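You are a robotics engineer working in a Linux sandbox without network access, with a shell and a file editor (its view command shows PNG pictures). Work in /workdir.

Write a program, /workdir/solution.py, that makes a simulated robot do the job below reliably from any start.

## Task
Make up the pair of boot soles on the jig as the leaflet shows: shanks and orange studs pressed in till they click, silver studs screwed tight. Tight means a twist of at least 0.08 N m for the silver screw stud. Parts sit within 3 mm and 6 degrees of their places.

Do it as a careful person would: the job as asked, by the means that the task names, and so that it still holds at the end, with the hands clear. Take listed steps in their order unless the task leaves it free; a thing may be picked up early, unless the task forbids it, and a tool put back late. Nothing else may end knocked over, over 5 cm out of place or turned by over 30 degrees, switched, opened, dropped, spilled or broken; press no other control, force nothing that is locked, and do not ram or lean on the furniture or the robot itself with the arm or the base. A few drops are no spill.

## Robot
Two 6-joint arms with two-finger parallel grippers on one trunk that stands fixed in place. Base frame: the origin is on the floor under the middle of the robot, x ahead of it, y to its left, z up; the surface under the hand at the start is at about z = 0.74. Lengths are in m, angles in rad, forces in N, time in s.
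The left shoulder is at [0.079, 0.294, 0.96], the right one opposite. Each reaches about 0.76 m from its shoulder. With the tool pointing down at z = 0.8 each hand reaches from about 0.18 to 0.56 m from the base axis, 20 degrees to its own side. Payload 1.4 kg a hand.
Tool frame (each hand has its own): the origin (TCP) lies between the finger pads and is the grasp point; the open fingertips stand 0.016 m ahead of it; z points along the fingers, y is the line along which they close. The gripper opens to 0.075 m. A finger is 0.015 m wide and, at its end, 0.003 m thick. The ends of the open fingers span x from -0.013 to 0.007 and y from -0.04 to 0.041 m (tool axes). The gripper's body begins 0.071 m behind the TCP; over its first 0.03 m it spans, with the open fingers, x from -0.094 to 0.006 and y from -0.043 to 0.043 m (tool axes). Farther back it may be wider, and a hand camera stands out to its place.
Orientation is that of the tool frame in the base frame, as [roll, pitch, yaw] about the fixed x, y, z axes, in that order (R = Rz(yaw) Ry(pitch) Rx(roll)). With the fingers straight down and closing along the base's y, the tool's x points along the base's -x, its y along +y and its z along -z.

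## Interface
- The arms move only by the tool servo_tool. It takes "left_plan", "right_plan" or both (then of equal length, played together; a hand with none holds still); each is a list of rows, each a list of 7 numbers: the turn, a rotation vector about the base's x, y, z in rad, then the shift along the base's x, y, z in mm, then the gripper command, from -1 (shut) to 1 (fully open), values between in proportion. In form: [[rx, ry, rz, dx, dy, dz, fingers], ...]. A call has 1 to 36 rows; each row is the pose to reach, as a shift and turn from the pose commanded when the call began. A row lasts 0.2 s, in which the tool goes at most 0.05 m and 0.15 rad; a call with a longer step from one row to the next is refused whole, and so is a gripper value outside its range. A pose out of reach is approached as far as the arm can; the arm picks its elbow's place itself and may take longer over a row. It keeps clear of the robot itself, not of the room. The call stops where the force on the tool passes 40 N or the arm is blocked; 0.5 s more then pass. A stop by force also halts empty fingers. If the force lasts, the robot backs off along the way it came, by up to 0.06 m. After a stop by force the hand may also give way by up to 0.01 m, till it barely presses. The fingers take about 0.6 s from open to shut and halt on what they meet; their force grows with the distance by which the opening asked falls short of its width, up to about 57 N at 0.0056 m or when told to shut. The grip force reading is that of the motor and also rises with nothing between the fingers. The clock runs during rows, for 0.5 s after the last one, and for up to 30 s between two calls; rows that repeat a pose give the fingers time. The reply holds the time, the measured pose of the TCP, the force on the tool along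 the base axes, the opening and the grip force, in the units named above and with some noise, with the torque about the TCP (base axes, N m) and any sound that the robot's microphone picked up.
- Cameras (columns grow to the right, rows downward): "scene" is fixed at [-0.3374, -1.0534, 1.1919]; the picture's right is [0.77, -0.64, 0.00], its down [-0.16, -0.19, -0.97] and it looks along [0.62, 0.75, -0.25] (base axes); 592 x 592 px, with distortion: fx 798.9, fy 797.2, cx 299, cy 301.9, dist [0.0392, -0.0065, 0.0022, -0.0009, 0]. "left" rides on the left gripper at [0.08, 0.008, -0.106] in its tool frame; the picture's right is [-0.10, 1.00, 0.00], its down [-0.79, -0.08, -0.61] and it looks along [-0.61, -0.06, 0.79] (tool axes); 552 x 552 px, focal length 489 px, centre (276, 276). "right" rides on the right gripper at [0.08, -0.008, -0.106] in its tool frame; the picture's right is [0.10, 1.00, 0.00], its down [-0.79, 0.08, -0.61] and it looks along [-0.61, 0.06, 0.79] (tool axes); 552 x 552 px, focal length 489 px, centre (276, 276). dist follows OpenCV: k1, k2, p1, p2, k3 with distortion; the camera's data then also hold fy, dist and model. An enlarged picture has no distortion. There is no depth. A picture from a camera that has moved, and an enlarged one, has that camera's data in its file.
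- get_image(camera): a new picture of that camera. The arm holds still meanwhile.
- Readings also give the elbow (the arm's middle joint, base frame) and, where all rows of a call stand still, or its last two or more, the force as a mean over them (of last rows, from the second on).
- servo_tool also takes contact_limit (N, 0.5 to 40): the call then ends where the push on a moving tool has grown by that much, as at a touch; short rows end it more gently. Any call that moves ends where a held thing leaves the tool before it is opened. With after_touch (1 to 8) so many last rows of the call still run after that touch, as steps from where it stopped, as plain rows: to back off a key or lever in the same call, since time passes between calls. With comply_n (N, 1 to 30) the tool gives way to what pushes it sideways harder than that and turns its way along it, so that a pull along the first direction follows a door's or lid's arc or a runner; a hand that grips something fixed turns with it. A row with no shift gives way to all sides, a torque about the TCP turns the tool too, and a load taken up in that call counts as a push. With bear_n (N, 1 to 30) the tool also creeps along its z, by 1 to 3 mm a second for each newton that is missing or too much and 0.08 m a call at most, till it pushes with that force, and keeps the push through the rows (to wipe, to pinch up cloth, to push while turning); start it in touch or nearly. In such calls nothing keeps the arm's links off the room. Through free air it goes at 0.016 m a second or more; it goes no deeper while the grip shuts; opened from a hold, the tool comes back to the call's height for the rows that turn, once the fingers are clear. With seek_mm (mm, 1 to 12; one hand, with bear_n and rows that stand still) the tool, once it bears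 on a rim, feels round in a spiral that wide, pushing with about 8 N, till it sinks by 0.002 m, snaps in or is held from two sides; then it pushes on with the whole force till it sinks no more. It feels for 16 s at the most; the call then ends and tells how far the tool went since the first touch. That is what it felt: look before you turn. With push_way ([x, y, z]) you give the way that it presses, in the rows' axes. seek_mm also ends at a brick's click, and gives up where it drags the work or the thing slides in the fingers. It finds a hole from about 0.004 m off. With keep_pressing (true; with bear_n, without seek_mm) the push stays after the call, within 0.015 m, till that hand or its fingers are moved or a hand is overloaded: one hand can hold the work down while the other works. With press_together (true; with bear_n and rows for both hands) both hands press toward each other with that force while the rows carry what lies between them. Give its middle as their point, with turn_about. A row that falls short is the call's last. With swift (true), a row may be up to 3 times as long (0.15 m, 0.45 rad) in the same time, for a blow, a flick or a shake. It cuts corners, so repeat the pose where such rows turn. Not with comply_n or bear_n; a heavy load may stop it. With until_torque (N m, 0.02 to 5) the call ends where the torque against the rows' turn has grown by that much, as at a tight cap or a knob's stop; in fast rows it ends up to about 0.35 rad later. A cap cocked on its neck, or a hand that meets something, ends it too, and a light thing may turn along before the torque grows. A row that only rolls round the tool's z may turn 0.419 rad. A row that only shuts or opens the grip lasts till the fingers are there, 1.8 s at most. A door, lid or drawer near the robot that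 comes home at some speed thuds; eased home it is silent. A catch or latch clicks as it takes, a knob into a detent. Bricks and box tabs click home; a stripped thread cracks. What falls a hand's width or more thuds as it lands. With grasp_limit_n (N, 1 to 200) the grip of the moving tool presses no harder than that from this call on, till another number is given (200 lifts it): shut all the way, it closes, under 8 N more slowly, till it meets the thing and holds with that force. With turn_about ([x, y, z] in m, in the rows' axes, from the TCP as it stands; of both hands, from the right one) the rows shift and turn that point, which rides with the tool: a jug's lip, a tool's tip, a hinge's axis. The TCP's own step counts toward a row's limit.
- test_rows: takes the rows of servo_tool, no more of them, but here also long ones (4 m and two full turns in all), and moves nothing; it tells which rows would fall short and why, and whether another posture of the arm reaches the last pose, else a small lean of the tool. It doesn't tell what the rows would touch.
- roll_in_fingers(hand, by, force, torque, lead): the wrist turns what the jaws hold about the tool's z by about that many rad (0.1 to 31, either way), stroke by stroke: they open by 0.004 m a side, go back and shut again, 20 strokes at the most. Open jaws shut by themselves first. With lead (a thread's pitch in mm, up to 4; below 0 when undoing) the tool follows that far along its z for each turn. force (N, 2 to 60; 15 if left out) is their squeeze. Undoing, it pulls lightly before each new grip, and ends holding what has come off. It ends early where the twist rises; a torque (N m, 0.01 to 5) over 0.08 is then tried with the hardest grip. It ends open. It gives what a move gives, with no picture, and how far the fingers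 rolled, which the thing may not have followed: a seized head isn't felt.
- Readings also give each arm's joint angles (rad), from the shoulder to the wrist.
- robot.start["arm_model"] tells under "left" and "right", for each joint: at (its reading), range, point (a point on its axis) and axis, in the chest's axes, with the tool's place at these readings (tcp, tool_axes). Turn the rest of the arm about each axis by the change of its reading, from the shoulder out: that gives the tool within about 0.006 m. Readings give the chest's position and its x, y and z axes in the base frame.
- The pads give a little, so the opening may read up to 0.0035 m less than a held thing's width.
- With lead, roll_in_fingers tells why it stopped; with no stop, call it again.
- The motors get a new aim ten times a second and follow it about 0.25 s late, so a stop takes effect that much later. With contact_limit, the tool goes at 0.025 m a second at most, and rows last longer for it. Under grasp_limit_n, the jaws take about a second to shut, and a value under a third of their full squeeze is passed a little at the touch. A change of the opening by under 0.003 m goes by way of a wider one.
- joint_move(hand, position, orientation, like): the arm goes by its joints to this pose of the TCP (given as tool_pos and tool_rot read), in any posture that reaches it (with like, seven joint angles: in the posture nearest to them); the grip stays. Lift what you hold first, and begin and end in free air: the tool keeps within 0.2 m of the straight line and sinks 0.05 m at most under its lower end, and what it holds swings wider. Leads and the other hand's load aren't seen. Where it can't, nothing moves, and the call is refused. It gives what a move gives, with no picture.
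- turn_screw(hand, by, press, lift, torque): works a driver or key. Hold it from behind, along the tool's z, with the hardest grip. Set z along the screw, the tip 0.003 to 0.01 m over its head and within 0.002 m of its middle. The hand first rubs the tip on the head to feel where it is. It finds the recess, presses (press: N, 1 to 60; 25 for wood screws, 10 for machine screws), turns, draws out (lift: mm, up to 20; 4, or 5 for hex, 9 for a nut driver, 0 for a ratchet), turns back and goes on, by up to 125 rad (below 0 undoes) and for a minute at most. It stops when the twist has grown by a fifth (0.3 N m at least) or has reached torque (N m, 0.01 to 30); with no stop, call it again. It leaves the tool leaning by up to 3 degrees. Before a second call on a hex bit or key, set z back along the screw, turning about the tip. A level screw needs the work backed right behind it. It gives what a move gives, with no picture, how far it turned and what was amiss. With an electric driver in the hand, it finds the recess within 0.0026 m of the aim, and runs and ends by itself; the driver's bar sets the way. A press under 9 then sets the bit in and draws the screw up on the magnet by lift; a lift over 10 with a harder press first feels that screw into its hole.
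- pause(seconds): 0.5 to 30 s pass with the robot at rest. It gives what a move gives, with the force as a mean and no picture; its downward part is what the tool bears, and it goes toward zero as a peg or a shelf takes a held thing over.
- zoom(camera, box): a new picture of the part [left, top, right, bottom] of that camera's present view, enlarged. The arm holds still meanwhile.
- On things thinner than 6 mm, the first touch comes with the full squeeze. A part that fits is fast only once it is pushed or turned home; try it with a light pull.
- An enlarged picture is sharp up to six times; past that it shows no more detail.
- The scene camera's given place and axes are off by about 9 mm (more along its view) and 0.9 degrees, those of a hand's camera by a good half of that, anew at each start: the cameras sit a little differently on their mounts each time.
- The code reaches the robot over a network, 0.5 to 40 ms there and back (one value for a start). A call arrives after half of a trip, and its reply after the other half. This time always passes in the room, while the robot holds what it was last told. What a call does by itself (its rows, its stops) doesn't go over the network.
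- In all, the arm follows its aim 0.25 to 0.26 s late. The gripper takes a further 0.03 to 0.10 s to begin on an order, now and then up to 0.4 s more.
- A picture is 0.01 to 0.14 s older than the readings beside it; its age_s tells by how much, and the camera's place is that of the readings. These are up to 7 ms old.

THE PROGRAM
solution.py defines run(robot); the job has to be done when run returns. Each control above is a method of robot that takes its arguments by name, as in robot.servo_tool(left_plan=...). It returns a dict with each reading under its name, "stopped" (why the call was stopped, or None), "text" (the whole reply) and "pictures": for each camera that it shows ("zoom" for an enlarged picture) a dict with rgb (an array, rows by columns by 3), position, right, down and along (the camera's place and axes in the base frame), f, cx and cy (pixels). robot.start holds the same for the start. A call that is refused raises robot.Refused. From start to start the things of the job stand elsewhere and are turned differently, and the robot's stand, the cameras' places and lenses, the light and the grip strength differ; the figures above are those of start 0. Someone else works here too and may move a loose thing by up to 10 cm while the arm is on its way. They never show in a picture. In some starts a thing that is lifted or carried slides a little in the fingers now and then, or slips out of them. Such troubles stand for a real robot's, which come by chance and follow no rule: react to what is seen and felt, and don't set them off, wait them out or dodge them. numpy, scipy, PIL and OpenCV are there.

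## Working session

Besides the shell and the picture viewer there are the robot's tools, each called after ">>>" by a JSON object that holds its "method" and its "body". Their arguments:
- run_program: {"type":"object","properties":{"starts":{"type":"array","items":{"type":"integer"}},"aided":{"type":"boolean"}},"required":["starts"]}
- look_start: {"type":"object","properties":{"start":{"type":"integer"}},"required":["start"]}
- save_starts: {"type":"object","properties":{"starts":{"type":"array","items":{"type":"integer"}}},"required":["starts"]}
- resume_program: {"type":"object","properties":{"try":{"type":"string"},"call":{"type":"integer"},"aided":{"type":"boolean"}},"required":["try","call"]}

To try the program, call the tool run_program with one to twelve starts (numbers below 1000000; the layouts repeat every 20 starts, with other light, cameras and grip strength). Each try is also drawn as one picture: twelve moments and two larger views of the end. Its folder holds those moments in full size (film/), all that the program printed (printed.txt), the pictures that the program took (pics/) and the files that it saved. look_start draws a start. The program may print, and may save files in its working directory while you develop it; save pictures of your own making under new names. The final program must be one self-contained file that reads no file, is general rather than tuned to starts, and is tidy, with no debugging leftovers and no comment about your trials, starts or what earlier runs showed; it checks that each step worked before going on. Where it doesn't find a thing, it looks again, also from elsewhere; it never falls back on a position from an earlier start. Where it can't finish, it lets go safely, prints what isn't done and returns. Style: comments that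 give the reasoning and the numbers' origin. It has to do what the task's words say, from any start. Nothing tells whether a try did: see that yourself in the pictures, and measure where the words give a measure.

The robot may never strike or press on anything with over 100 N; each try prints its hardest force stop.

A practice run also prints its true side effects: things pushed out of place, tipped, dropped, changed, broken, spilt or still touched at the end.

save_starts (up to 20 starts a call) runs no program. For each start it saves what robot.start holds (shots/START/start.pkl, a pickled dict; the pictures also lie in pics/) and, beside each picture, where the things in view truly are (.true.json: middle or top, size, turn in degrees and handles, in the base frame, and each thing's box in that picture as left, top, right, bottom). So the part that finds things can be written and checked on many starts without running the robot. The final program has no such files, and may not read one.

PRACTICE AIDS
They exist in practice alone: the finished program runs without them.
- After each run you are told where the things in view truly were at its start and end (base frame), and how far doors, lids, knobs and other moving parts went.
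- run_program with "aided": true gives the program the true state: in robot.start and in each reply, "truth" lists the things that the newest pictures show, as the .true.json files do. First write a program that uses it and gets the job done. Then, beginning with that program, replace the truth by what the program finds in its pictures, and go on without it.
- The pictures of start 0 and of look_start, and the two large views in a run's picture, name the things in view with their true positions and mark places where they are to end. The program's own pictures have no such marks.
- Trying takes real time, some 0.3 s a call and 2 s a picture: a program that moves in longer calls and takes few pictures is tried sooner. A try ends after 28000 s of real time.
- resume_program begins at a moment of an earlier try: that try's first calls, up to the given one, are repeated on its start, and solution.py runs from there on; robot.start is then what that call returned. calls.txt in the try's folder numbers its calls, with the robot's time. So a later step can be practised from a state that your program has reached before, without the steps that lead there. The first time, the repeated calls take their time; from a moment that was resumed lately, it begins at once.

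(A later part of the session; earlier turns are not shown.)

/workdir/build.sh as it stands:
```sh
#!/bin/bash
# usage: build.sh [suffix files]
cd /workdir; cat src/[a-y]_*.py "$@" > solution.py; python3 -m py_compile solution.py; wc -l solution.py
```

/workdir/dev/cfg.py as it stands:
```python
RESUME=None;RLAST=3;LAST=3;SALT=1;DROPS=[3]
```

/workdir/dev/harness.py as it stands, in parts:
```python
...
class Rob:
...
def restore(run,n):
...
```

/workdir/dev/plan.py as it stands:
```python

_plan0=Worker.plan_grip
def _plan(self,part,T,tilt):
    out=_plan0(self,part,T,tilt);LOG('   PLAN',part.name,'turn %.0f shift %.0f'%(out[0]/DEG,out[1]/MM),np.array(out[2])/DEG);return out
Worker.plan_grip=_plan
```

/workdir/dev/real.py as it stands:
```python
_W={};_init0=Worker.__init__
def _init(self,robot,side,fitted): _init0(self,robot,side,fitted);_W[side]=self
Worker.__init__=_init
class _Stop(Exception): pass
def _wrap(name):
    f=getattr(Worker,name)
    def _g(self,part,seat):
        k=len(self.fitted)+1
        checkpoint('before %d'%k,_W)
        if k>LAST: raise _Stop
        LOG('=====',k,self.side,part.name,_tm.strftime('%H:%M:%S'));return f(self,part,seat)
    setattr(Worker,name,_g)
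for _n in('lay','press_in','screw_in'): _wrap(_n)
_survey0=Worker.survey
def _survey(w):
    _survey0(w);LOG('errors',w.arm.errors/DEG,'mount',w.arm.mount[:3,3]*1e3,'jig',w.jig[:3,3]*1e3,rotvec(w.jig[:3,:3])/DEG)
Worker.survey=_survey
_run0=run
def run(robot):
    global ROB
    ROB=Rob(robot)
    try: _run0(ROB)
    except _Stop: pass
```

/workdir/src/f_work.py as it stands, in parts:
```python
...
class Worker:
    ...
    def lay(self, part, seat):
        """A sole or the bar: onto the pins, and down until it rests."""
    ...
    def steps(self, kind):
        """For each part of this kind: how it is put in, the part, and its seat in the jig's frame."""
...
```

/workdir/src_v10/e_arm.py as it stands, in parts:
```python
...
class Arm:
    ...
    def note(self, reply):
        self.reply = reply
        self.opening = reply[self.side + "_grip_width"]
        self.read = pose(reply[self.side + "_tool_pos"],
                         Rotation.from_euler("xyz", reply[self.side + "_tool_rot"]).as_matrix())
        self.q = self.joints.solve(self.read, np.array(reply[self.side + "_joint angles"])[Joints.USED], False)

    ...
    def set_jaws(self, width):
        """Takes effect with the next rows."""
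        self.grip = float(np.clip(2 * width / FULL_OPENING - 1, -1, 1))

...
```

>>> {"method": "run_program", "body": {"starts": [40,42,48,63]}}

```text
start 40: the program ran to its end; ended at 233 s after 128 calls; force stops 0; side effects: none; picture: runs/038_start40/film.png
truly, at the start (base frame, m): left boot sole middle [0.575, 0.362, 0.757], turned -92.0 degrees; right boot sole middle [0.552, -0.437, 0.757], turned -84.0 degrees; yellow clamp bar middle [0.645, -0.313, 0.758], turned -86.0 degrees; black shank middle [0.616, 0.234, 0.754], turned 0.0 degrees; orange stud middle [0.521, 0.209, 0.756], turned -90.0 degrees; orange stud middle [0.52, 0.259, 0.756], turned -90.0 degrees; orange stud middle [0.566, 0.209, 0.756], turned -90.0 degrees; orange stud middle [0.565, 0.259, 0.756], turned -90.0 degrees; silver screw stud middle [0.476, 0.208, 0.757], turned -90.0 degrees; silver screw stud middle [0.475, 0.258, 0.757], turned -90.0 degrees; black shank middle [0.584, -0.306, 0.754], turned 4.0 degrees; orange stud middle [0.488, -0.288, 0.756], turned -86.0 degrees; orange stud middle [0.491, -0.337, 0.756], turned -86.0 degrees; orange stud middle [0.533, -0.285, 0.756], turned -86.0 degrees; orange stud middle [0.536, -0.335, 0.756], turned -86.0 degrees; silver screw stud middle [0.443, -0.29, 0.757], turned -86.0 degrees
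truly, at the end (base frame, m): left boot sole middle [0.567, 0.068, 0.756], turned -90.0 degrees; right boot sole middle [0.566, -0.039, 0.756], turned -90.0 degrees; yellow clamp bar middle [0.51, 0.015, 0.766], turned 90.0 degrees; orange stud middle [0.521, 0.209, 0.756], turned -90.0 degrees; orange stud middle [0.52, 0.259, 0.756], turned -90.0 degrees; silver screw stud middle [0.476, 0.208, 0.757], turned -90.0 degrees; silver screw stud middle [0.475, 0.258, 0.757], turned -90.0 degrees; black shank middle [0.584, -0.306, 0.754], turned 4.0 degrees; orange stud middle [0.488, -0.288, 0.756], turned -86.0 degrees; orange stud middle [0.491, -0.337, 0.756], turned -86.0 degrees; orange stud middle [0.533, -0.285, 0.756], turned -86.0 degrees; orange stud middle [0.536, -0.335, 0.756], turned -86.0 degrees; silver screw stud middle [0.443, -0.29, 0.757], turned -86.0 degrees; silver screw stud middle [0.446, -0.34, 0.757], turned -86.0 degrees; sole jig middle [0.567, 0.015, 0.758], turned -90.0 degrees; left sole board middle [0.575, 0.304, 0.746], turned -90.0 degrees
TEST: let go at [465.7 -10.0 817.6]
Trying again: the right arm was stopped: the held thing left the tool.

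start 42: the program ran to its end; ended at 251 s after 134 calls; force stops 0; side effects: none; picture: runs/038_start42/film.png
truly, at the start (base frame, m): left boot sole middle [0.557, 0.375, 0.757], turned -85.0 degrees; right boot sole middle [0.561, -0.442, 0.757], turned -87.0 degrees; yellow clamp bar middle [0.658, -0.322, 0.758], turned -89.0 degrees; black shank middle [0.612, 0.253, 0.754], turned 7.0 degrees; orange stud middle [0.521, 0.216, 0.756], turned -83.0 degrees; orange stud middle [0.515, 0.266, 0.756], turned -83.0 degrees; orange stud middle [0.566, 0.222, 0.756], turned -83.0 degrees; orange stud middle [0.56, 0.271, 0.756], turned -83.0 degrees; silver screw stud middle [0.476, 0.211, 0.757], turned -83.0 degrees; silver screw stud middle [0.47, 0.26, 0.757], turned -83.0 degrees; black shank middle [0.598, -0.313, 0.754], turned 1.0 degrees; orange stud middle [0.502, -0.291, 0.756], turned -89.0 degrees; orange stud middle [0.504, -0.341, 0.756], turned -89.0 degrees; orange stud middle [0.547, -0.29, 0.756], turned -89.0 degrees; orange stud middle [0.549, -0.34, 0.756], turned -89.0 degrees; silver screw stud middle [0.457, -0.292, 0.757], turned -89.0 degrees
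truly, at the end (base frame, m): left boot sole middle [0.567, 0.068, 0.756], turned -90.0 degrees; right boot sole middle [0.567, -0.039, 0.756], turned -90.0 degrees; yellow clamp bar middle [0.511, 0.015, 0.766], turned 90.0 degrees; orange stud middle [0.521, 0.216, 0.756], turned -83.0 degrees; orange stud middle [0.515, 0.266, 0.756], turned -83.0 degrees; orange stud middle [0.56, 0.271, 0.756], turned -83.0 degrees; silver screw stud middle [0.476, 0.211, 0.757], turned -83.0 degrees; silver screw stud middle [0.47, 0.26, 0.757], turned -83.0 degrees; black shank middle [0.598, -0.313, 0.754], turned 1.0 degrees; orange stud middle [0.502, -0.291, 0.756], turned -89.0 degrees; orange stud middle [0.504, -0.341, 0.756], turned -89.0 degrees; orange stud middle [0.547, -0.29, 0.756], turned -89.0 degrees; orange stud middle [0.549, -0.34, 0.756], turned -89.0 degrees; silver screw stud middle [0.457, -0.292, 0.757], turned -89.0 degrees; silver screw stud middle [0.459, -0.342, 0.757], turned -89.0 degrees; sole jig middle [0.567, 0.015, 0.758], turned -90.0 degrees
Trying again: the clamp bar lay askew.
TEST: let go at [473.3 -18.9 814.4]
Trying again: the right arm was stopped: the held thing left the tool.

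start 48: the program ran to its end; ended at 254 s after 142 calls; force stops 0; side effects: none; picture: runs/038_start48/film.png
truly, at the start (base frame, m): left boot sole middle [0.556, 0.37, 0.757], turned -86.0 degrees; right boot sole middle [0.567, -0.428, 0.757], turned -88.0 degrees; yellow clamp bar middle [0.667, -0.31, 0.758], turned -90.0 degrees; black shank middle [0.61, 0.247, 0.754], turned 6.0 degrees; orange stud middle [0.519, 0.212, 0.756], turned -84.0 degrees; orange stud middle [0.513, 0.262, 0.756], turned -84.0 degrees; orange stud middle [0.563, 0.217, 0.756], turned -84.0 degrees; orange stud middle [0.558, 0.267, 0.756], turned -84.0 degrees; silver screw stud middle [0.474, 0.207, 0.757], turned -84.0 degrees; silver screw stud middle [0.468, 0.257, 0.757], turned -84.0 degrees; black shank middle [0.607, -0.3, 0.754], turned 0.0 degrees; orange stud middle [0.512, -0.275, 0.756], turned -90.0 degrees; orange stud middle [0.512, -0.325, 0.756], turned -90.0 degrees; orange stud middle [0.557, -0.275, 0.756], turned -90.0 degrees; orange stud middle [0.557, -0.325, 0.756], turned -90.0 degrees; silver screw stud middle [0.467, -0.275, 0.757], turned -90.0 degrees
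truly, at the end (base frame, m): left boot sole middle [0.567, 0.069, 0.756], turned -90.0 degrees; right boot sole middle [0.566, -0.039, 0.756], turned -90.0 degrees; yellow clamp bar middle [0.511, 0.015, 0.766], turned 90.0 degrees; black shank middle [0.61, 0.247, 0.754], turned 6.0 degrees; orange stud middle [0.519, 0.212, 0.756], turned -84.0 degrees; orange stud middle [0.513, 0.262, 0.756], turned -84.0 degrees; orange stud middle [0.558, 0.267, 0.756], turned -84.0 degrees; silver screw stud middle [0.474, 0.207, 0.757], turned -84.0 degrees; silver screw stud middle [0.468, 0.257, 0.757], turned -84.0 degrees; black shank middle [0.607, -0.3, 0.754], turned 0.0 degrees; orange stud middle [0.512, -0.275, 0.756], turned -90.0 degrees; orange stud middle [0.512, -0.325, 0.756], turned -90.0 degrees; orange stud middle [0.557, -0.275, 0.756], turned -90.0 degrees; orange stud middle [0.557, -0.325, 0.756], turned -90.0 degrees; silver screw stud middle [0.467, -0.275, 0.757], turned -90.0 degrees; silver screw stud middle [0.467, -0.325, 0.757], turned -90.0 degrees
Trying again: the clamp bar lay askew.
TEST: let go at [521.0 -9.9 814.6]
Trying again: the right arm was stopped: the held thing left the tool.
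Trying again: the clamp bar is no longer where it was seen.

start 63: the program ran to its end; ended at 331 s after 186 calls; force stops 0; side effects: none; picture: runs/038_start63/film.png
truly, at the start (base frame, m): left boot sole middle [0.581, 0.353, 0.757], turned -97.0 degrees; right boot sole middle [0.567, -0.428, 0.757], turned -88.0 degrees; yellow clamp bar middle [0.667, -0.31, 0.758], turned -90.0 degrees; black shank middle [0.61, 0.222, 0.754], turned -5.0 degrees; orange stud middle [0.513, 0.205, 0.756], turned -95.0 degrees; orange stud middle [0.517, 0.255, 0.756], turned -95.0 degrees; orange stud middle [0.558, 0.201, 0.756], turned -95.0 degrees; orange stud middle [0.562, 0.251, 0.756], turned -95.0 degrees; silver screw stud middle [0.468, 0.209, 0.757], turned -95.0 degrees; silver screw stud middle [0.472, 0.258, 0.757], turned -95.0 degrees; black shank middle [0.607, -0.3, 0.754], turned 0.0 degrees; orange stud middle [0.512, -0.275, 0.756], turned -90.0 degrees; orange stud middle [0.512, -0.325, 0.756], turned -90.0 degrees; orange stud middle [0.557, -0.275, 0.756], turned -90.0 degrees; orange stud middle [0.557, -0.325, 0.756], turned -90.0 degrees; silver screw stud middle [0.467, -0.275, 0.757], turned -90.0 degrees
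truly, at the end (base frame, m): left boot sole middle [0.567, 0.069, 0.756], turned -90.0 degrees; right boot sole middle [0.567, -0.039, 0.756], turned -90.0 degrees; yellow clamp bar middle [0.511, 0.015, 0.766], turned 90.0 degrees; black shank middle [0.61, 0.222, 0.754], turned -5.0 degrees; orange stud middle [0.513, 0.205, 0.756], turned -95.0 degrees; orange stud middle [0.517, 0.255, 0.756], turned -95.0 degrees; orange stud middle [0.558, 0.201, 0.756], turned -95.0 degrees; orange stud middle [0.562, 0.251, 0.756], turned -95.0 degrees; silver screw stud middle [0.468, 0.209, 0.757], turned -95.0 degrees; silver screw stud middle [0.472, 0.258, 0.757], turned -95.0 degrees; black shank middle [0.607, -0.3, 0.754], turned 0.0 degrees; orange stud middle [0.512, -0.275, 0.756], turned -90.0 degrees; orange stud middle [0.512, -0.325, 0.756], turned -90.0 degrees; orange stud middle [0.557, -0.275, 0.756], turned -90.0 degrees; orange stud middle [0.557, -0.325, 0.756], turned -90.0 degrees; silver screw stud middle [0.467, -0.275, 0.757], turned -90.0 degrees
Trying again: the clamp bar lay askew.
TEST: let go at [521.3 -14.2 803.5]
Trying again: the right arm was stopped: the held thing left the tool.
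Trying again: the clamp bar is no longer where it was seen.
Trying again: the clamp bar let the fingers close to 0 mm.
Trying again: the clamp bar is no longer where it was seen.
```

```bash
cd /workdir && ls runs/037_start42/ck_* runs/037_start40/ck_* runs/036_start48/ck_*; grep -c . runs/036_start48/calls.txt; grep -n 'shove' runs/036_start48/dev.txt | grep -v 'press\|poise' | cut -c1-60 | head -3; cat > dev/res.py <<'E'
def run(robot):
    global ROB
    ROB=Rob(robot);import glob
    x=ROB.start['left_tool_pos']
    run_=RUN;n=sorted(int(f.split('ck_')[1][:-4]) for f in glob.glob(f'/workdir/runs/{run_}/ck_*'))[2]
    W=restore(run_,n);_W.update(W)
    for w in W.values(): w.arm.note(ROB.start);w.arm.sent=w.arm.rest=w.arm.read;w.arm.set_jaws(w.arm.opening);w.loose=[]
    w=W['right'];w.lay(*w.steps('clamp bar')[0][1:])
E
echo 'LAST=3;RUN="037_start42"' > dev/cfg.py; ./build.sh dev/harness.py dev/cfg.py dev/real.py dev/plan.py dev/res.py
```

```text
runs/036_start48/ck_28.pkl
runs/036_start48/ck_49.pkl
runs/036_start48/ck_72.pkl
runs/037_start40/ck_183.pkl
runs/037_start40/ck_28.pkl
runs/037_start40/ck_55.pkl
runs/037_start40/ck_81.pkl
runs/037_start42/ck_164.pkl
runs/037_start42/ck_28.pkl
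runs/037_start42/ck_52.pkl
runs/037_start42/ck_73.pkl
210
419:#142 t=274.1  right shove<give_up<take  (9, array([-28.8
645:#183 t=354.5  right shove<give_up<take  (9, array([-29.0
749:#209 t=402.7  right shove<give_up<take  (8, array([28.3,
1678 solution.py
```

>>> {"method": "resume_program", "body": {"try": "037_start42", "call": 113}}

```text
start 42: the program ran to its end; ended at 279 s after 35 calls; force stops 0; side effects: none; picture: runs/039_start42/film.png
truly, at the start (base frame, m): left boot sole middle [0.557, 0.375, 0.757], turned -85.0 degrees; right boot sole middle [0.561, -0.442, 0.757], turned -87.0 degrees; yellow clamp bar middle [0.658, -0.322, 0.758], turned -89.0 degrees; black shank middle [0.612, 0.253, 0.754], turned 7.0 degrees; orange stud middle [0.521, 0.216, 0.756], turned -83.0 degrees; orange stud middle [0.515, 0.266, 0.756], turned -83.0 degrees; orange stud middle [0.566, 0.222, 0.756], turned -83.0 degrees; orange stud middle [0.56, 0.271, 0.756], turned -83.0 degrees; silver screw stud middle [0.476, 0.211, 0.757], turned -83.0 degrees; silver screw stud middle [0.47, 0.26, 0.757], turned -83.0 degrees; black shank middle [0.598, -0.313, 0.754], turned 1.0 degrees; orange stud middle [0.502, -0.291, 0.756], turned -89.0 degrees; orange stud middle [0.504, -0.341, 0.756], turned -89.0 degrees; orange stud middle [0.547, -0.29, 0.756], turned -89.0 degrees; orange stud middle [0.549, -0.34, 0.756], turned -89.0 degrees; silver screw stud middle [0.457, -0.292, 0.757], turned -89.0 degrees
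truly, at the end (base frame, m): left boot sole middle [0.567, 0.069, 0.756], turned -90.0 degrees; right boot sole middle [0.567, -0.039, 0.756], turned -90.0 degrees; yellow clamp bar middle [0.511, 0.015, 0.766], turned 90.0 degrees; black shank middle [0.612, 0.253, 0.754], turned 7.0 degrees; orange stud middle [0.521, 0.216, 0.756], turned -83.0 degrees; orange stud middle [0.515, 0.266, 0.756], turned -83.0 degrees; orange stud middle [0.566, 0.222, 0.756], turned -83.0 degrees; orange stud middle [0.56, 0.271, 0.756], turned -83.0 degrees; silver screw stud middle [0.476, 0.211, 0.757], turned -83.0 degrees; silver screw stud middle [0.47, 0.26, 0.757], turned -83.0 degrees; black shank middle [0.598, -0.314, 0.754], turned 1.0 degrees; orange stud middle [0.502, -0.291, 0.756], turned -89.0 degrees; orange stud middle [0.504, -0.341, 0.756], turned -89.0 degrees; orange stud middle [0.547, -0.29, 0.756], turned -89.0 degrees; orange stud middle [0.549, -0.34, 0.756], turned -89.0 degrees; silver screw stud middle [0.457, -0.292, 0.757], turned -89.0 degrees
Trying again: the clamp bar stood on its edge.
```

```bash
cd /workdir && echo 'LAST=3;RUN="037_start40"' > dev/cfg.py; ./build.sh dev/harness.py dev/cfg.py dev/real.py dev/plan.py dev/res.py
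```

```text
1678 solution.py
```

>>> {"method": "resume_program", "body": {"try": "037_start40", "call": 110}}

```text
start 40: the program ran to its end; ended at 426 s after 122 calls; force stops 0; side effects: none; picture: runs/040_start40/film.png
truly, at the start (base frame, m): left boot sole middle [0.575, 0.362, 0.757], turned -92.0 degrees; right boot sole middle [0.552, -0.437, 0.757], turned -84.0 degrees; yellow clamp bar middle [0.645, -0.313, 0.758], turned -86.0 degrees; black shank middle [0.616, 0.234, 0.754], turned 0.0 degrees; orange stud middle [0.521, 0.209, 0.756], turned -90.0 degrees; orange stud middle [0.52, 0.259, 0.756], turned -90.0 degrees; orange stud middle [0.566, 0.209, 0.756], turned -90.0 degrees; orange stud middle [0.565, 0.259, 0.756], turned -90.0 degrees; silver screw stud middle [0.476, 0.208, 0.757], turned -90.0 degrees; silver screw stud middle [0.475, 0.258, 0.757], turned -90.0 degrees; black shank middle [0.584, -0.306, 0.754], turned 4.0 degrees; orange stud middle [0.488, -0.288, 0.756], turned -86.0 degrees; orange stud middle [0.491, -0.337, 0.756], turned -86.0 degrees; orange stud middle [0.533, -0.285, 0.756], turned -86.0 degrees; orange stud middle [0.536, -0.335, 0.756], turned -86.0 degrees; silver screw stud middle [0.443, -0.29, 0.757], turned -86.0 degrees
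truly, at the end (base frame, m): left boot sole middle [0.567, 0.069, 0.756], turned -90.0 degrees; right boot sole middle [0.567, -0.039, 0.756], turned -90.0 degrees; yellow clamp bar middle [0.51, 0.015, 0.766], turned 90.0 degrees; black shank middle [0.616, 0.234, 0.754], turned 0.0 degrees; orange stud middle [0.521, 0.209, 0.756], turned -90.0 degrees; orange stud middle [0.52, 0.259, 0.756], turned -90.0 degrees; orange stud middle [0.566, 0.209, 0.756], turned -90.0 degrees; orange stud middle [0.565, 0.259, 0.756], turned -90.0 degrees; silver screw stud middle [0.476, 0.208, 0.757], turned -90.0 degrees; silver screw stud middle [0.475, 0.258, 0.757], turned -90.0 degrees; black shank middle [0.585, -0.306, 0.754], turned 4.0 degrees; orange stud middle [0.488, -0.288, 0.756], turned -86.0 degrees; orange stud middle [0.491, -0.337, 0.756], turned -86.0 degrees; orange stud middle [0.533, -0.285, 0.756], turned -86.0 degrees; orange stud middle [0.536, -0.335, 0.756], turned -86.0 degrees; silver screw stud middle [0.443, -0.29, 0.757], turned -86.0 degrees
Trying again: the clamp bar is no longer where it was seen.
Trying again: the clamp bar is no longer where it was seen.
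Trying again: the clamp bar stood on its edge.
Trying again: the right arm was stopped: stopped in row 13 (right hand): the held thing left the tool; the commanded pose is now the measured one.
Trying again: the clamp bar left no room for a finger.
Trying again: the right arm was stopped: stopped in row 11 (right hand): the held thing left the tool; the commanded pose is now the measured one.
```

```bash
cd /workdir && echo 'RESUME=None;RLAST=17;LAST=17;SALT=0' > dev/cfg.py; ./build.sh dev/harness.py dev/cfg.py dev/real.py dev/plan.py; cp -r src src_v11; df -h /workdir | tail -1
```

```text
1670 solution.py
/dev/vda        252G   17G   65G  20% /
```

>>> {"method": "run_program", "body": {"starts": [98,99,100,101,102,103,104,105,106,107,108,109]}}

```text
start 98: the program ran to its end; ended at 1210 s after 647 calls; force stops 0; side effects: none; picture: runs/041_start98/film.png
truly, at the start (base frame, m): left boot sole middle [0.556, 0.366, 0.757], turned -86.0 degrees; right boot sole middle [0.561, -0.431, 0.757], turned -87.0 degrees; yellow clamp bar middle [0.659, -0.311, 0.758], turned -89.0 degrees; black shank middle [0.61, 0.243, 0.754], turned 6.0 degrees; orange stud middle [0.518, 0.208, 0.756], turned -84.0 degrees; orange stud middle [0.512, 0.258, 0.756], turned -84.0 degrees; orange stud middle [0.563, 0.213, 0.756], turned -84.0 degrees; orange stud middle [0.557, 0.263, 0.756], turned -84.0 degrees; silver screw stud middle [0.473, 0.203, 0.757], turned -84.0 degrees; silver screw stud middle [0.468, 0.253, 0.757], turned -84.0 degrees; black shank middle [0.599, -0.302, 0.754], turned 1.0 degrees; orange stud middle [0.503, -0.279, 0.756], turned -89.0 degrees; orange stud middle [0.504, -0.329, 0.756], turned -89.0 degrees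; orange stud middle [0.548, -0.278, 0.756], turned -89.0 degrees; orange stud middle [0.549, -0.328, 0.756], turned -89.0 degrees; silver screw stud middle [0.458, -0.28, 0.757], turned -89.0 degrees
truly, at the end (base frame, m): left boot sole middle [0.567, 0.069, 0.756], turned -91.0 degrees; right boot sole middle [0.567, -0.039, 0.756], turned -90.0 degrees; yellow clamp bar middle [0.511, 0.015, 0.766], turned 90.0 degrees; black shank middle [0.561, 0.072, 0.762], turned 90.0 degrees; orange stud middle [0.66, 0.085, 0.764], turned -85.0 degrees; orange stud middle [0.659, 0.044, 0.764], turned -88.0 degrees; orange stud middle [0.614, 0.097, 0.764], turned -91.0 degrees; orange stud middle [0.613, 0.039, 0.764], turned -103.0 degrees; silver screw stud middle [0.469, 0.089, 0.766], turned -28.0 degrees; silver screw stud middle [0.468, 0.051, 0.766], turned -32.0 degrees; black shank middle [0.561, -0.042, 0.762], turned 89.0 degrees; orange stud middle [0.659, -0.016, 0.764], turned -83.0 degrees; orange stud middle [0.659, -0.057, 0.764], turned -44.0 degrees; orange stud middle [0.614, -0.011, 0.764], turned -73.0 degrees; orange stud middle [0.613, -0.069, 0.764], turned -56.0 degrees; silver screw stud middle [0.468, -0.057, 0.766], turned 30.0 degrees
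Trying again: the clamp bar lay askew.
Both soles are made up.

start 99: the program ran to its end; ended at 1172 s after 624 calls; force stops 0; side effects: none; picture: runs/041_start99/film.png
truly, at the start (base frame, m): left boot sole middle [0.556, 0.358, 0.757], turned -83.0 degrees; right boot sole middle [0.567, -0.438, 0.757], turned -85.0 degrees; yellow clamp bar middle [0.661, -0.315, 0.758], turned -87.0 degrees; black shank middle [0.616, 0.238, 0.754], turned 9.0 degrees; orange stud middle [0.526, 0.198, 0.756], turned -81.0 degrees; orange stud middle [0.518, 0.248, 0.756], turned -81.0 degrees; orange stud middle [0.57, 0.205, 0.756], turned -81.0 degrees; orange stud middle [0.562, 0.255, 0.756], turned -81.0 degrees; silver screw stud middle [0.481, 0.191, 0.757], turned -81.0 degrees; silver screw stud middle [0.474, 0.241, 0.757], turned -81.0 degrees; black shank middle [0.601, -0.308, 0.754], turned 3.0 degrees; orange stud middle [0.507, -0.338, 0.756], turned -87.0 degrees; orange stud middle [0.549, -0.286, 0.756], turned -87.0 degrees; orange stud middle [0.552, -0.335, 0.756], turned -87.0 degrees; silver screw stud middle [0.462, -0.34, 0.757], turned -87.0 degrees; left sole board middle [0.565, 0.301, 0.746], turned -81.0 degrees
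truly, at the end (base frame, m): left boot sole middle [0.567, 0.069, 0.756], turned -91.0 degrees; right boot sole middle [0.567, -0.039, 0.756], turned -91.0 degrees; yellow clamp bar middle [0.511, 0.016, 0.766], turned 90.0 degrees; black shank middle [0.561, 0.072, 0.762], turned 90.0 degrees; orange stud middle [0.659, 0.085, 0.764], turned -90.0 degrees; orange stud middle [0.659, 0.044, 0.764], turned -94.0 degrees; orange stud middle [0.613, 0.098, 0.764], turned -91.0 degrees; silver screw stud middle [0.468, 0.089, 0.766], turned -30.0 degrees; silver screw stud middle [0.468, 0.051, 0.766], turned -34.0 degrees; orange stud middle [0.659, -0.016, 0.764], turned -45.0 degrees; orange stud middle [0.658, -0.057, 0.764], turned -47.0 degrees; orange stud middle [0.612, -0.068, 0.764], turned -54.0 degrees; silver screw stud middle [0.467, -0.057, 0.766], turned 30.0 degrees; left sole board middle [0.565, 0.301, 0.746], turned -81.0 degrees; right sole board middle [0.564, -0.38, 0.746], turned -87.0 degrees
Trying again: the clamp bar lay askew.
Both soles are made up.

start 100: the program ran to its end; ended at 1160 s after 637 calls; force stops 0; side effects: none; picture: runs/041_start100/film.png
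truly, at the start (base frame, m): left boot sole middle [0.575, 0.362, 0.757], turned -92.0 degrees; right boot sole middle [0.552, -0.437, 0.757], turned -84.0 degrees; yellow clamp bar middle [0.645, -0.313, 0.758], turned -86.0 degrees; black shank middle [0.616, 0.234, 0.754], turned 0.0 degrees; orange stud middle [0.521, 0.209, 0.756], turned -90.0 degrees; orange stud middle [0.52, 0.259, 0.756], turned -90.0 degrees; orange stud middle [0.566, 0.209, 0.756], turned -90.0 degrees; orange stud middle [0.565, 0.259, 0.756], turned -90.0 degrees; silver screw stud middle [0.476, 0.208, 0.757], turned -90.0 degrees; silver screw stud middle [0.475, 0.258, 0.757], turned -90.0 degrees; black shank middle [0.584, -0.306, 0.754], turned 4.0 degrees; orange stud middle [0.488, -0.288, 0.756], turned -86.0 degrees; orange stud middle [0.491, -0.337, 0.756], turned -86.0 degrees; orange stud middle [0.533, -0.285, 0.756], turned -86.0 degrees; orange stud middle [0.536, -0.335, 0.756], turned -86.0 degrees; silver screw stud middle [0.443, -0.29, 0.757], turned -86.0 degrees
truly, at the end (base frame, m): left boot sole middle [0.567, 0.069, 0.756], turned -91.0 degrees; right boot sole middle [0.567, -0.039, 0.756], turned -91.0 degrees; yellow clamp bar middle [0.511, 0.015, 0.766], turned 90.0 degrees; black shank middle [0.561, 0.072, 0.762], turned 89.0 degrees; orange stud middle [0.613, 0.097, 0.764], turned -98.0 degrees; silver screw stud middle [0.468, 0.089, 0.766], turned -27.0 degrees; silver screw stud middle [0.468, 0.051, 0.766], turned -32.0 degrees; orange stud middle [0.658, -0.057, 0.764], turned -46.0 degrees; orange stud middle [0.612, -0.069, 0.764], turned -58.0 degrees; silver screw stud middle [0.468, -0.019, 0.766], turned 34.0 degrees; silver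 screw stud middle [0.467, -0.057, 0.766], turned 31.0 degrees; right sole board middle [0.549, -0.379, 0.746], turned -86.0 degrees; left sole board middle [0.575, 0.304, 0.746], turned -90.0 degrees
Trying again: the clamp bar lay askew.
Both soles are made up.

start 101: the program ran to its end; ended at 1124 s after 607 calls; force stops 0; side effects: none; picture: runs/041_start101/film.png
truly, at the start (base frame, m): left boot sole middle [0.567, 0.364, 0.757], turned -86.0 degrees; right boot sole middle [0.543, -0.435, 0.757], turned -88.0 degrees; yellow clamp bar middle [0.643, -0.317, 0.758], turned -90.0 degrees; black shank middle [0.62, 0.24, 0.754], turned 6.0 degrees; orange stud middle [0.527, 0.206, 0.756], turned -84.0 degrees; orange stud middle [0.572, 0.211, 0.756], turned -84.0 degrees; orange stud middle [0.567, 0.26, 0.756], turned -84.0 degrees; silver screw stud middle [0.483, 0.202, 0.757], turned -84.0 degrees; black shank middle [0.583, -0.307, 0.754], turned 0.0 degrees; orange stud middle [0.488, -0.282, 0.756], turned -90.0 degrees; orange stud middle [0.488, -0.332, 0.756], turned -90.0 degrees; orange stud middle [0.533, -0.282, 0.756], turned -90.0 degrees; orange stud middle [0.533, -0.332, 0.756], turned -90.0 degrees; silver screw stud middle [0.443, -0.282, 0.757], turned -90.0 degrees; silver screw stud middle [0.443, -0.332, 0.757], turned -90.0 degrees; sole jig middle [0.567, 0.015, 0.758], turned -90.0 degrees
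truly, at the end (base frame, m): left boot sole middle [0.567, 0.069, 0.756], turned -91.0 degrees; right boot sole middle [0.567, -0.039, 0.756], turned -91.0 degrees; yellow clamp bar middle [0.511, 0.015, 0.766], turned 90.0 degrees; black shank middle [0.561, 0.072, 0.762], turned 90.0 degrees; orange stud middle [0.613, 0.097, 0.764], turned -92.0 degrees; silver screw stud middle [0.468, 0.089, 0.766], turned -29.0 degrees; silver screw stud middle [0.468, 0.051, 0.766], turned -32.0 degrees; black shank middle [0.561, -0.042, 0.762], turned 89.0 degrees; orange stud middle [0.659, -0.057, 0.764], turned -44.0 degrees; orange stud middle [0.613, -0.069, 0.764], turned -55.0 degrees; right sole board middle [0.543, -0.377, 0.746], turned -90.0 degrees; left sole board middle [0.573, 0.306, 0.746], turned -84.0 degrees
Trying again: the clamp bar lay askew.
Both soles are made up.

start 102: the program ran to its end; ended at 1157 s after 625 calls; force stops 0; side effects: none; picture: runs/041_start102/film.png
truly, at the start (base frame, m): left boot sole middle [0.557, 0.375, 0.757], turned -85.0 degrees; right boot sole middle [0.561, -0.442, 0.757], turned -87.0 degrees; yellow clamp bar middle [0.658, -0.322, 0.758], turned -89.0 degrees; black shank middle [0.612, 0.253, 0.754], turned 7.0 degrees; orange stud middle [0.521, 0.216, 0.756], turned -83.0 degrees; orange stud middle [0.515, 0.266, 0.756], turned -83.0 degrees; orange stud middle [0.566, 0.222, 0.756], turned -83.0 degrees; orange stud middle [0.56, 0.271, 0.756], turned -83.0 degrees; silver screw stud middle [0.476, 0.211, 0.757], turned -83.0 degrees; silver screw stud middle [0.47, 0.26, 0.757], turned -83.0 degrees; black shank middle [0.598, -0.313, 0.754], turned 1.0 degrees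; orange stud middle [0.502, -0.291, 0.756], turned -89.0 degrees; orange stud middle [0.504, -0.341, 0.756], turned -89.0 degrees; orange stud middle [0.547, -0.29, 0.756], turned -89.0 degrees; orange stud middle [0.549, -0.34, 0.756], turned -89.0 degrees; silver screw stud middle [0.457, -0.292, 0.757], turned -89.0 degrees
truly, at the end (base frame, m): left boot sole middle [0.567, 0.069, 0.756], turned -91.0 degrees; right boot sole middle [0.567, -0.039, 0.756], turned -91.0 degrees; yellow clamp bar middle [0.511, 0.016, 0.766], turned 90.0 degrees; black shank middle [0.561, 0.072, 0.762], turned 90.0 degrees; orange stud middle [0.613, 0.098, 0.764], turned -97.0 degrees; orange stud middle [0.613, 0.04, 0.764], turned -103.0 degrees; silver screw stud middle [0.468, 0.089, 0.766], turned 34.0 degrees; silver screw stud middle [0.468, 0.051, 0.766], turned -33.0 degrees; black shank middle [0.561, -0.042, 0.762], turned 89.0 degrees; orange stud middle [0.659, -0.057, 0.764], turned -44.0 degrees; orange stud middle [0.613, -0.068, 0.764], turned -55.0 degrees; silver screw stud middle [0.468, -0.019, 0.766], turned 34.0 degrees; silver screw stud middle [0.468, -0.057, 0.766], turned 30.0 degrees; right sole board middle [0.56, -0.384, 0.746], turned -89.0 degrees; left sole board middle [0.564, 0.317, 0.746], turned -83.0 degrees
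Trying again: the clamp bar lay askew.
Both soles are made up.

start 103: the program ran to its end; ended at 1154 s after 627 calls; force stops 0; side effects: none; picture: runs/041_start103/film.png
truly, at the start (base frame, m): left boot sole middle [0.581, 0.353, 0.757], turned -97.0 degrees; right boot sole middle [0.567, -0.428, 0.757], turned -88.0 degrees; yellow clamp bar middle [0.667, -0.31, 0.758], turned -90.0 degrees; black shank middle [0.61, 0.222, 0.754], turned -5.0 degrees; orange stud middle [0.513, 0.205, 0.756], turned -95.0 degrees; orange stud middle [0.517, 0.255, 0.756], turned -95.0 degrees; orange stud middle [0.558, 0.201, 0.756], turned -95.0 degrees; orange stud middle [0.562, 0.251, 0.756], turned -95.0 degrees; silver screw stud middle [0.468, 0.209, 0.757], turned -95.0 degrees; silver screw stud middle [0.472, 0.258, 0.757], turned -95.0 degrees; black shank middle [0.607, -0.3, 0.754], turned 0.0 degrees; orange stud middle [0.512, -0.275, 0.756], turned -90.0 degrees; orange stud middle [0.512, -0.325, 0.756], turned -90.0 degrees; orange stud middle [0.557, -0.275, 0.756], turned -90.0 degrees; orange stud middle [0.557, -0.325, 0.756], turned -90.0 degrees; silver screw stud middle [0.467, -0.275, 0.757], turned -90.0 degrees
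truly, at the end (base frame, m): left boot sole middle [0.567, 0.069, 0.756], turned -91.0 degrees; right boot sole middle [0.566, -0.039, 0.756], turned -91.0 degrees; yellow clamp bar middle [0.51, 0.015, 0.766], turned 90.0 degrees; black shank middle [0.561, 0.072, 0.762], turned 89.0 degrees; orange stud middle [0.659, 0.044, 0.764], turned -91.0 degrees; orange stud middle [0.659, 0.085, 0.764], turned -85.0 degrees; orange stud middle [0.613, 0.04, 0.764], turned -103.0 degrees; orange stud middle [0.613, 0.098, 0.764], turned -98.0 degrees; silver screw stud middle [0.468, 0.051, 0.766], turned -32.0 degrees; silver screw stud middle [0.468, 0.089, 0.766], turned -29.0 degrees; black shank middle [0.56, -0.042, 0.762], turned -91.0 degrees; orange stud middle [0.659, -0.016, 0.764], turned -90.0 degrees; orange stud middle [0.658, -0.057, 0.764], turned -45.0 degrees; orange stud middle [0.613, -0.01, 0.764], turned -75.0 degrees; orange stud middle [0.612, -0.068, 0.764], turned -56.0 degrees; silver screw stud middle [0.467, -0.057, 0.766], turned 30.0 degrees
Trying again: the clamp bar lay askew.
Trying again: the clamp bar lay askew.
Both soles are made up.

start 104: the program ran to its end; ended at 1157 s after 617 calls; force stops 0; side effects: none; picture: runs/041_start104/film.png
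truly, at the start (base frame, m): left boot sole middle [0.567, 0.343, 0.757], turned -92.0 degrees; right boot sole middle [0.558, -0.436, 0.757], turned -88.0 degrees; yellow clamp bar middle [0.658, -0.318, 0.758], turned -90.0 degrees; black shank middle [0.607, 0.215, 0.754], turned 0.0 degrees; orange stud middle [0.512, 0.19, 0.756], turned -90.0 degrees; orange stud middle [0.512, 0.24, 0.756], turned -90.0 degrees; orange stud middle [0.557, 0.19, 0.756], turned -90.0 degrees; orange stud middle [0.557, 0.24, 0.756], turned -90.0 degrees; silver screw stud middle [0.467, 0.19, 0.757], turned -90.0 degrees; silver screw stud middle [0.467, 0.24, 0.757], turned -90.0 degrees; black shank middle [0.598, -0.308, 0.754], turned 0.0 degrees; orange stud middle [0.503, -0.283, 0.756], turned -90.0 degrees; orange stud middle [0.503, -0.333, 0.756], turned -90.0 degrees; orange stud middle [0.548, -0.283, 0.756], turned -90.0 degrees; orange stud middle [0.548, -0.333, 0.756], turned -90.0 degrees; silver screw stud middle [0.458, -0.284, 0.757], turned -90.0 degrees
truly, at the end (base frame, m): left boot sole middle [0.567, 0.069, 0.756], turned -90.0 degrees; right boot sole middle [0.567, -0.039, 0.756], turned -91.0 degrees; yellow clamp bar middle [0.511, 0.016, 0.766], turned 90.0 degrees; black shank middle [0.561, 0.072, 0.762], turned 90.0 degrees; orange stud middle [0.659, 0.085, 0.764], turned -86.0 degrees; orange stud middle [0.659, 0.044, 0.764], turned -90.0 degrees; orange stud middle [0.613, 0.098, 0.764], turned -98.0 degrees; orange stud middle [0.613, 0.04, 0.764], turned -104.0 degrees; silver screw stud middle [0.468, 0.051, 0.766], turned -32.0 degrees; silver screw stud middle [0.468, 0.089, 0.766], turned -28.0 degrees; black shank middle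 [0.561, -0.042, 0.762], turned 89.0 degrees; orange stud middle [0.659, -0.016, 0.764], turned -89.0 degrees; orange stud middle [0.658, -0.057, 0.764], turned -44.0 degrees; orange stud middle [0.613, -0.01, 0.764], turned -74.0 degrees; orange stud middle [0.612, -0.068, 0.764], turned -54.0 degrees; right sole board middle [0.558, -0.378, 0.746], turned -90.0 degrees
Trying again: the clamp bar lay askew.
Both soles are made up.

start 105: the program ran to its end; ended at 1132 s after 611 calls; force stops 0; side effects: none; picture: runs/041_start105/film.png
truly, at the start (base frame, m): left boot sole middle [0.567, 0.343, 0.757], turned -92.0 degrees; right boot sole middle [0.555, -0.433, 0.757], turned -86.0 degrees; yellow clamp bar middle [0.651, -0.312, 0.758], turned -88.0 degrees; black shank middle [0.607, 0.215, 0.754], turned 0.0 degrees; orange stud middle [0.512, 0.19, 0.756], turned -90.0 degrees; orange stud middle [0.512, 0.24, 0.756], turned -90.0 degrees; orange stud middle [0.557, 0.19, 0.756], turned -90.0 degrees; orange stud middle [0.557, 0.24, 0.756], turned -90.0 degrees; silver screw stud middle [0.467, 0.19, 0.757], turned -90.0 degrees; silver screw stud middle [0.467, 0.24, 0.757], turned -90.0 degrees; black shank middle [0.591, -0.304, 0.754], turned 2.0 degrees; orange stud middle [0.495, -0.282, 0.756], turned -88.0 degrees; orange stud middle [0.497, -0.332, 0.756], turned -88.0 degrees; orange stud middle [0.54, -0.281, 0.756], turned -88.0 degrees; orange stud middle [0.542, -0.331, 0.756], turned -88.0 degrees; silver screw stud middle [0.45, -0.283, 0.757], turned -88.0 degrees
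truly, at the end (base frame, m): left boot sole middle [0.567, 0.069, 0.756], turned -90.0 degrees; right boot sole middle [0.567, -0.039, 0.756], turned -90.0 degrees; yellow clamp bar middle [0.511, 0.015, 0.766], turned 90.0 degrees; black shank middle [0.562, 0.072, 0.762], turned 90.0 degrees; orange stud middle [0.614, 0.098, 0.764], turned -98.0 degrees; silver screw stud middle [0.469, 0.089, 0.766], turned -29.0 degrees; silver screw stud middle [0.468, 0.051, 0.766], turned -32.0 degrees; orange stud middle [0.659, -0.057, 0.764], turned -43.0 degrees; orange stud middle [0.613, -0.068, 0.764], turned -55.0 degrees; silver screw stud middle [0.469, -0.019, 0.766], turned 34.0 degrees; silver screw stud middle [0.468, -0.057, 0.766], turned 32.0 degrees; right sole board middle [0.553, -0.375, 0.746], turned -88.0 degrees; left sole board middle [0.567, 0.285, 0.746], turned -90.0 degrees
Both soles are made up.

start 106: the program ran to its end; ended at 1130 s after 609 calls; force stops 0; side effects: none; picture: runs/041_start106/film.png
truly, at the start (base frame, m): left boot sole middle [0.567, 0.343, 0.757], turned -92.0 degrees; right boot sole middle [0.557, -0.437, 0.757], turned -86.0 degrees; yellow clamp bar middle [0.653, -0.317, 0.758], turned -88.0 degrees; black shank middle [0.607, 0.215, 0.754], turned 0.0 degrees; orange stud middle [0.512, 0.19, 0.756], turned -90.0 degrees; orange stud middle [0.512, 0.24, 0.756], turned -90.0 degrees; orange stud middle [0.557, 0.19, 0.756], turned -90.0 degrees; orange stud middle [0.557, 0.24, 0.756], turned -90.0 degrees; silver screw stud middle [0.467, 0.19, 0.757], turned -90.0 degrees; silver screw stud middle [0.467, 0.24, 0.757], turned -90.0 degrees; black shank middle [0.593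, -0.308, 0.754], turned 2.0 degrees; orange stud middle [0.497, -0.286, 0.756], turned -88.0 degrees; orange stud middle [0.499, -0.336, 0.756], turned -88.0 degrees; orange stud middle [0.542, -0.285, 0.756], turned -88.0 degrees; orange stud middle [0.544, -0.335, 0.756], turned -88.0 degrees; silver screw stud middle [0.452, -0.287, 0.757], turned -88.0 degrees
truly, at the end (base frame, m): left boot sole middle [0.568, 0.069, 0.756], turned -91.0 degrees; right boot sole middle [0.567, -0.039, 0.756], turned -91.0 degrees; yellow clamp bar middle [0.511, 0.016, 0.766], turned 90.0 degrees; black shank middle [0.562, 0.072, 0.762], turned 90.0 degrees; orange stud middle [0.66, 0.085, 0.764], turned -86.0 degrees; orange stud middle [0.659, 0.044, 0.764], turned -89.0 degrees; orange stud middle [0.614, 0.098, 0.764], turned -99.0 degrees; orange stud middle [0.613, 0.04, 0.764], turned -103.0 degrees; silver screw stud middle [0.468, 0.051, 0.766], turned -32.0 degrees; silver screw stud middle [0.469, 0.089, 0.766], turned -28.0 degrees; black shank middle [0.561, -0.042, 0.762], turned 89.0 degrees; orange stud middle [0.659, -0.016, 0.764], turned -88.0 degrees; orange stud middle [0.658, -0.057, 0.764], turned -49.0 degrees; orange stud middle [0.613, -0.01, 0.764], turned -73.0 degrees; orange stud middle [0.612, -0.068, 0.764], turned -53.0 degrees; silver screw stud middle [0.468, -0.019, 0.766], turned 33.0 degrees
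Trying again: the clamp bar lay askew.
Both soles are made up.

start 107: the program ran to its end; ended at 1112 s after 598 calls; force stops 0; side effects: none; picture: runs/041_start107/film.png
truly, at the start (base frame, m): left boot sole middle [0.567, 0.343, 0.757], turned -92.0 degrees; right boot sole middle [0.557, -0.429, 0.757], turned -82.0 degrees; yellow clamp bar middle [0.644, -0.301, 0.758], turned -84.0 degrees; black shank middle [0.607, 0.215, 0.754], turned 0.0 degrees; orange stud middle [0.512, 0.19, 0.756], turned -90.0 degrees; orange stud middle [0.512, 0.24, 0.756], turned -90.0 degrees; orange stud middle [0.557, 0.19, 0.756], turned -90.0 degrees; orange stud middle [0.557, 0.24, 0.756], turned -90.0 degrees; silver screw stud middle [0.467, 0.19, 0.757], turned -90.0 degrees; silver screw stud middle [0.467, 0.24, 0.757], turned -90.0 degrees; black shank middle [0.584, -0.297, 0.754], turned 6.0 degrees; orange stud middle [0.486, -0.282, 0.756], turned -84.0 degrees; orange stud middle [0.492, -0.332, 0.756], turned -84.0 degrees; orange stud middle [0.531, -0.278, 0.756], turned -84.0 degrees; orange stud middle [0.536, -0.327, 0.756], turned -84.0 degrees; silver screw stud middle [0.442, -0.287, 0.757], turned -84.0 degrees
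truly, at the end (base frame, m): left boot sole middle [0.568, 0.069, 0.756], turned -91.0 degrees; right boot sole middle [0.567, -0.039, 0.756], turned -91.0 degrees; yellow clamp bar middle [0.511, 0.015, 0.766], turned 90.0 degrees; black shank middle [0.562, 0.072, 0.762], turned 90.0 degrees; orange stud middle [0.66, 0.085, 0.764], turned -84.0 degrees; orange stud middle [0.614, 0.097, 0.764], turned -98.0 degrees; silver screw stud middle [0.469, 0.089, 0.766], turned -28.0 degrees; silver screw stud middle [0.468, 0.051, 0.766], turned -32.0 degrees; orange stud middle [0.659, -0.016, 0.764], turned -40.0 degrees; orange stud middle [0.659, -0.057, 0.764], turned -44.0 degrees; orange stud middle [0.613, -0.069, 0.764], turned -55.0 degrees; right sole board middle [0.551, -0.371, 0.746], turned -84.0 degrees; left sole board middle [0.567, 0.285, 0.746], turned -90.0 degrees
Both soles are made up.

start 108: the program ran to its end; ended at 1142 s after 613 calls; force stops 0; side effects: none; picture: runs/041_start108/film.png
truly, at the start (base frame, m): left boot sole middle [0.556, 0.37, 0.757], turned -86.0 degrees; right boot sole middle [0.567, -0.428, 0.757], turned -88.0 degrees; black shank middle [0.61, 0.247, 0.754], turned 6.0 degrees; orange stud middle [0.519, 0.212, 0.756], turned -84.0 degrees; orange stud middle [0.513, 0.262, 0.756], turned -84.0 degrees; orange stud middle [0.563, 0.217, 0.756], turned -84.0 degrees; orange stud middle [0.558, 0.267, 0.756], turned -84.0 degrees; silver screw stud middle [0.474, 0.207, 0.757], turned -84.0 degrees; silver screw stud middle [0.468, 0.257, 0.757], turned -84.0 degrees; black shank middle [0.607, -0.3, 0.754], turned 0.0 degrees; orange stud middle [0.512, -0.275, 0.756],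 turned -90.0 degrees; orange stud middle [0.557, -0.275, 0.756], turned -90.0 degrees; silver screw stud middle [0.467, -0.275, 0.757], turned -90.0 degrees; silver screw stud middle [0.467, -0.325, 0.757], turned -90.0 degrees; sole jig middle [0.567, 0.015, 0.758], turned -90.0 degrees; left sole board middle [0.563, 0.312, 0.746], turned -84.0 degrees
truly, at the end (base frame, m): left boot sole middle [0.567, 0.069, 0.756], turned -91.0 degrees; right boot sole middle [0.567, -0.039, 0.756], turned -91.0 degrees; yellow clamp bar middle [0.511, 0.016, 0.766], turned 90.0 degrees; black shank middle [0.561, 0.072, 0.762], turned 90.0 degrees; orange stud middle [0.614, 0.098, 0.764], turned -93.0 degrees; silver screw stud middle [0.469, 0.089, 0.766], turned -29.0 degrees; silver screw stud middle [0.468, 0.051, 0.766], turned -32.0 degrees; black shank middle [0.561, -0.042, 0.762], turned -91.0 degrees; orange stud middle [0.658, -0.057, 0.764], turned -43.0 degrees; orange stud middle [0.612, -0.068, 0.764], turned -55.0 degrees; silver screw stud middle [0.468, -0.019, 0.766], turned 34.0 degrees; silver screw stud middle [0.467, -0.057, 0.766], turned 30.0 degrees; left sole board middle [0.563, 0.312, 0.746], turned -84.0 degrees; right sole board middle [0.567, -0.37, 0.746], turned -90.0 degrees
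Trying again: the clamp bar lay askew.
Both soles are made up.

start 109: the program ran to its end; ended at 399 s after 219 calls; force stops 0; side effects: none; picture: runs/041_start109/film.png
truly, at the start (base frame, m): left boot sole middle [0.576, 0.349, 0.757], turned -94.0 degrees; right boot sole middle [0.568, -0.438, 0.757], turned -85.0 degrees; yellow clamp bar middle [0.662, -0.315, 0.758], turned -87.0 degrees; black shank middle [0.612, 0.22, 0.754], turned -2.0 degrees; orange stud middle [0.516, 0.199, 0.756], turned -92.0 degrees; orange stud middle [0.518, 0.249, 0.756], turned -92.0 degrees; orange stud middle [0.561, 0.197, 0.756], turned -92.0 degrees; orange stud middle [0.562, 0.247, 0.756], turned -92.0 degrees; silver screw stud middle [0.471, 0.2, 0.757], turned -92.0 degrees; silver screw stud middle [0.473, 0.25, 0.757], turned -92.0 degrees; black shank middle [0.601, -0.308, 0.754], turned 3.0 degrees; orange stud middle [0.505, -0.288, 0.756], turned -87.0 degrees; orange stud middle [0.508, -0.338, 0.756], turned -87.0 degrees; orange stud middle [0.55, -0.286, 0.756], turned -87.0 degrees; orange stud middle [0.553, -0.336, 0.756], turned -87.0 degrees; silver screw stud middle [0.46, -0.29, 0.757], turned -87.0 degrees
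truly, at the end (base frame, m): left boot sole middle [0.567, 0.068, 0.756], turned -90.0 degrees; right boot sole middle [0.567, -0.039, 0.756], turned -90.0 degrees; yellow clamp bar middle [0.511, 0.015, 0.766], turned 90.0 degrees; black shank middle [0.612, 0.22, 0.754], turned -2.0 degrees; orange stud middle [0.516, 0.199, 0.756], turned -92.0 degrees; orange stud middle [0.518, 0.249, 0.756], turned -92.0 degrees; orange stud middle [0.561, 0.197, 0.756], turned -92.0 degrees; orange stud middle [0.562, 0.247, 0.756], turned -92.0 degrees; silver screw stud middle [0.471, 0.2, 0.757], turned -92.0 degrees; silver screw stud middle [0.473, 0.25, 0.757], turned -92.0 degrees; black shank middle [0.558, -0.04, 0.769], turned 90.0 degrees; orange stud middle [0.505, -0.288, 0.756], turned -87.0 degrees; orange stud middle [0.507, -0.338, 0.756], turned -87.0 degrees; orange stud middle [0.55, -0.285, 0.756], turned -69.0 degrees; orange stud middle [0.552, -0.336, 0.756], turned -80.0 degrees; silver screw stud middle [0.46, -0.29, 0.757], turned -87.0 degrees
Trying again: the clamp bar lay askew.
Trying again: the clamp bar is no longer where it was seen.
Trying again: the clamp bar lay askew.
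Trying again: the clamp bar lay askew.
Trying again: the shank is no longer where it was seen.
Trying again: the shank did not click.
Trying again: the shank did not click.
Stopped, because the shank did not click. Not done or not finished: right shank, left shank, left orange studs, right orange studs, right silver studs, left silver studs
```

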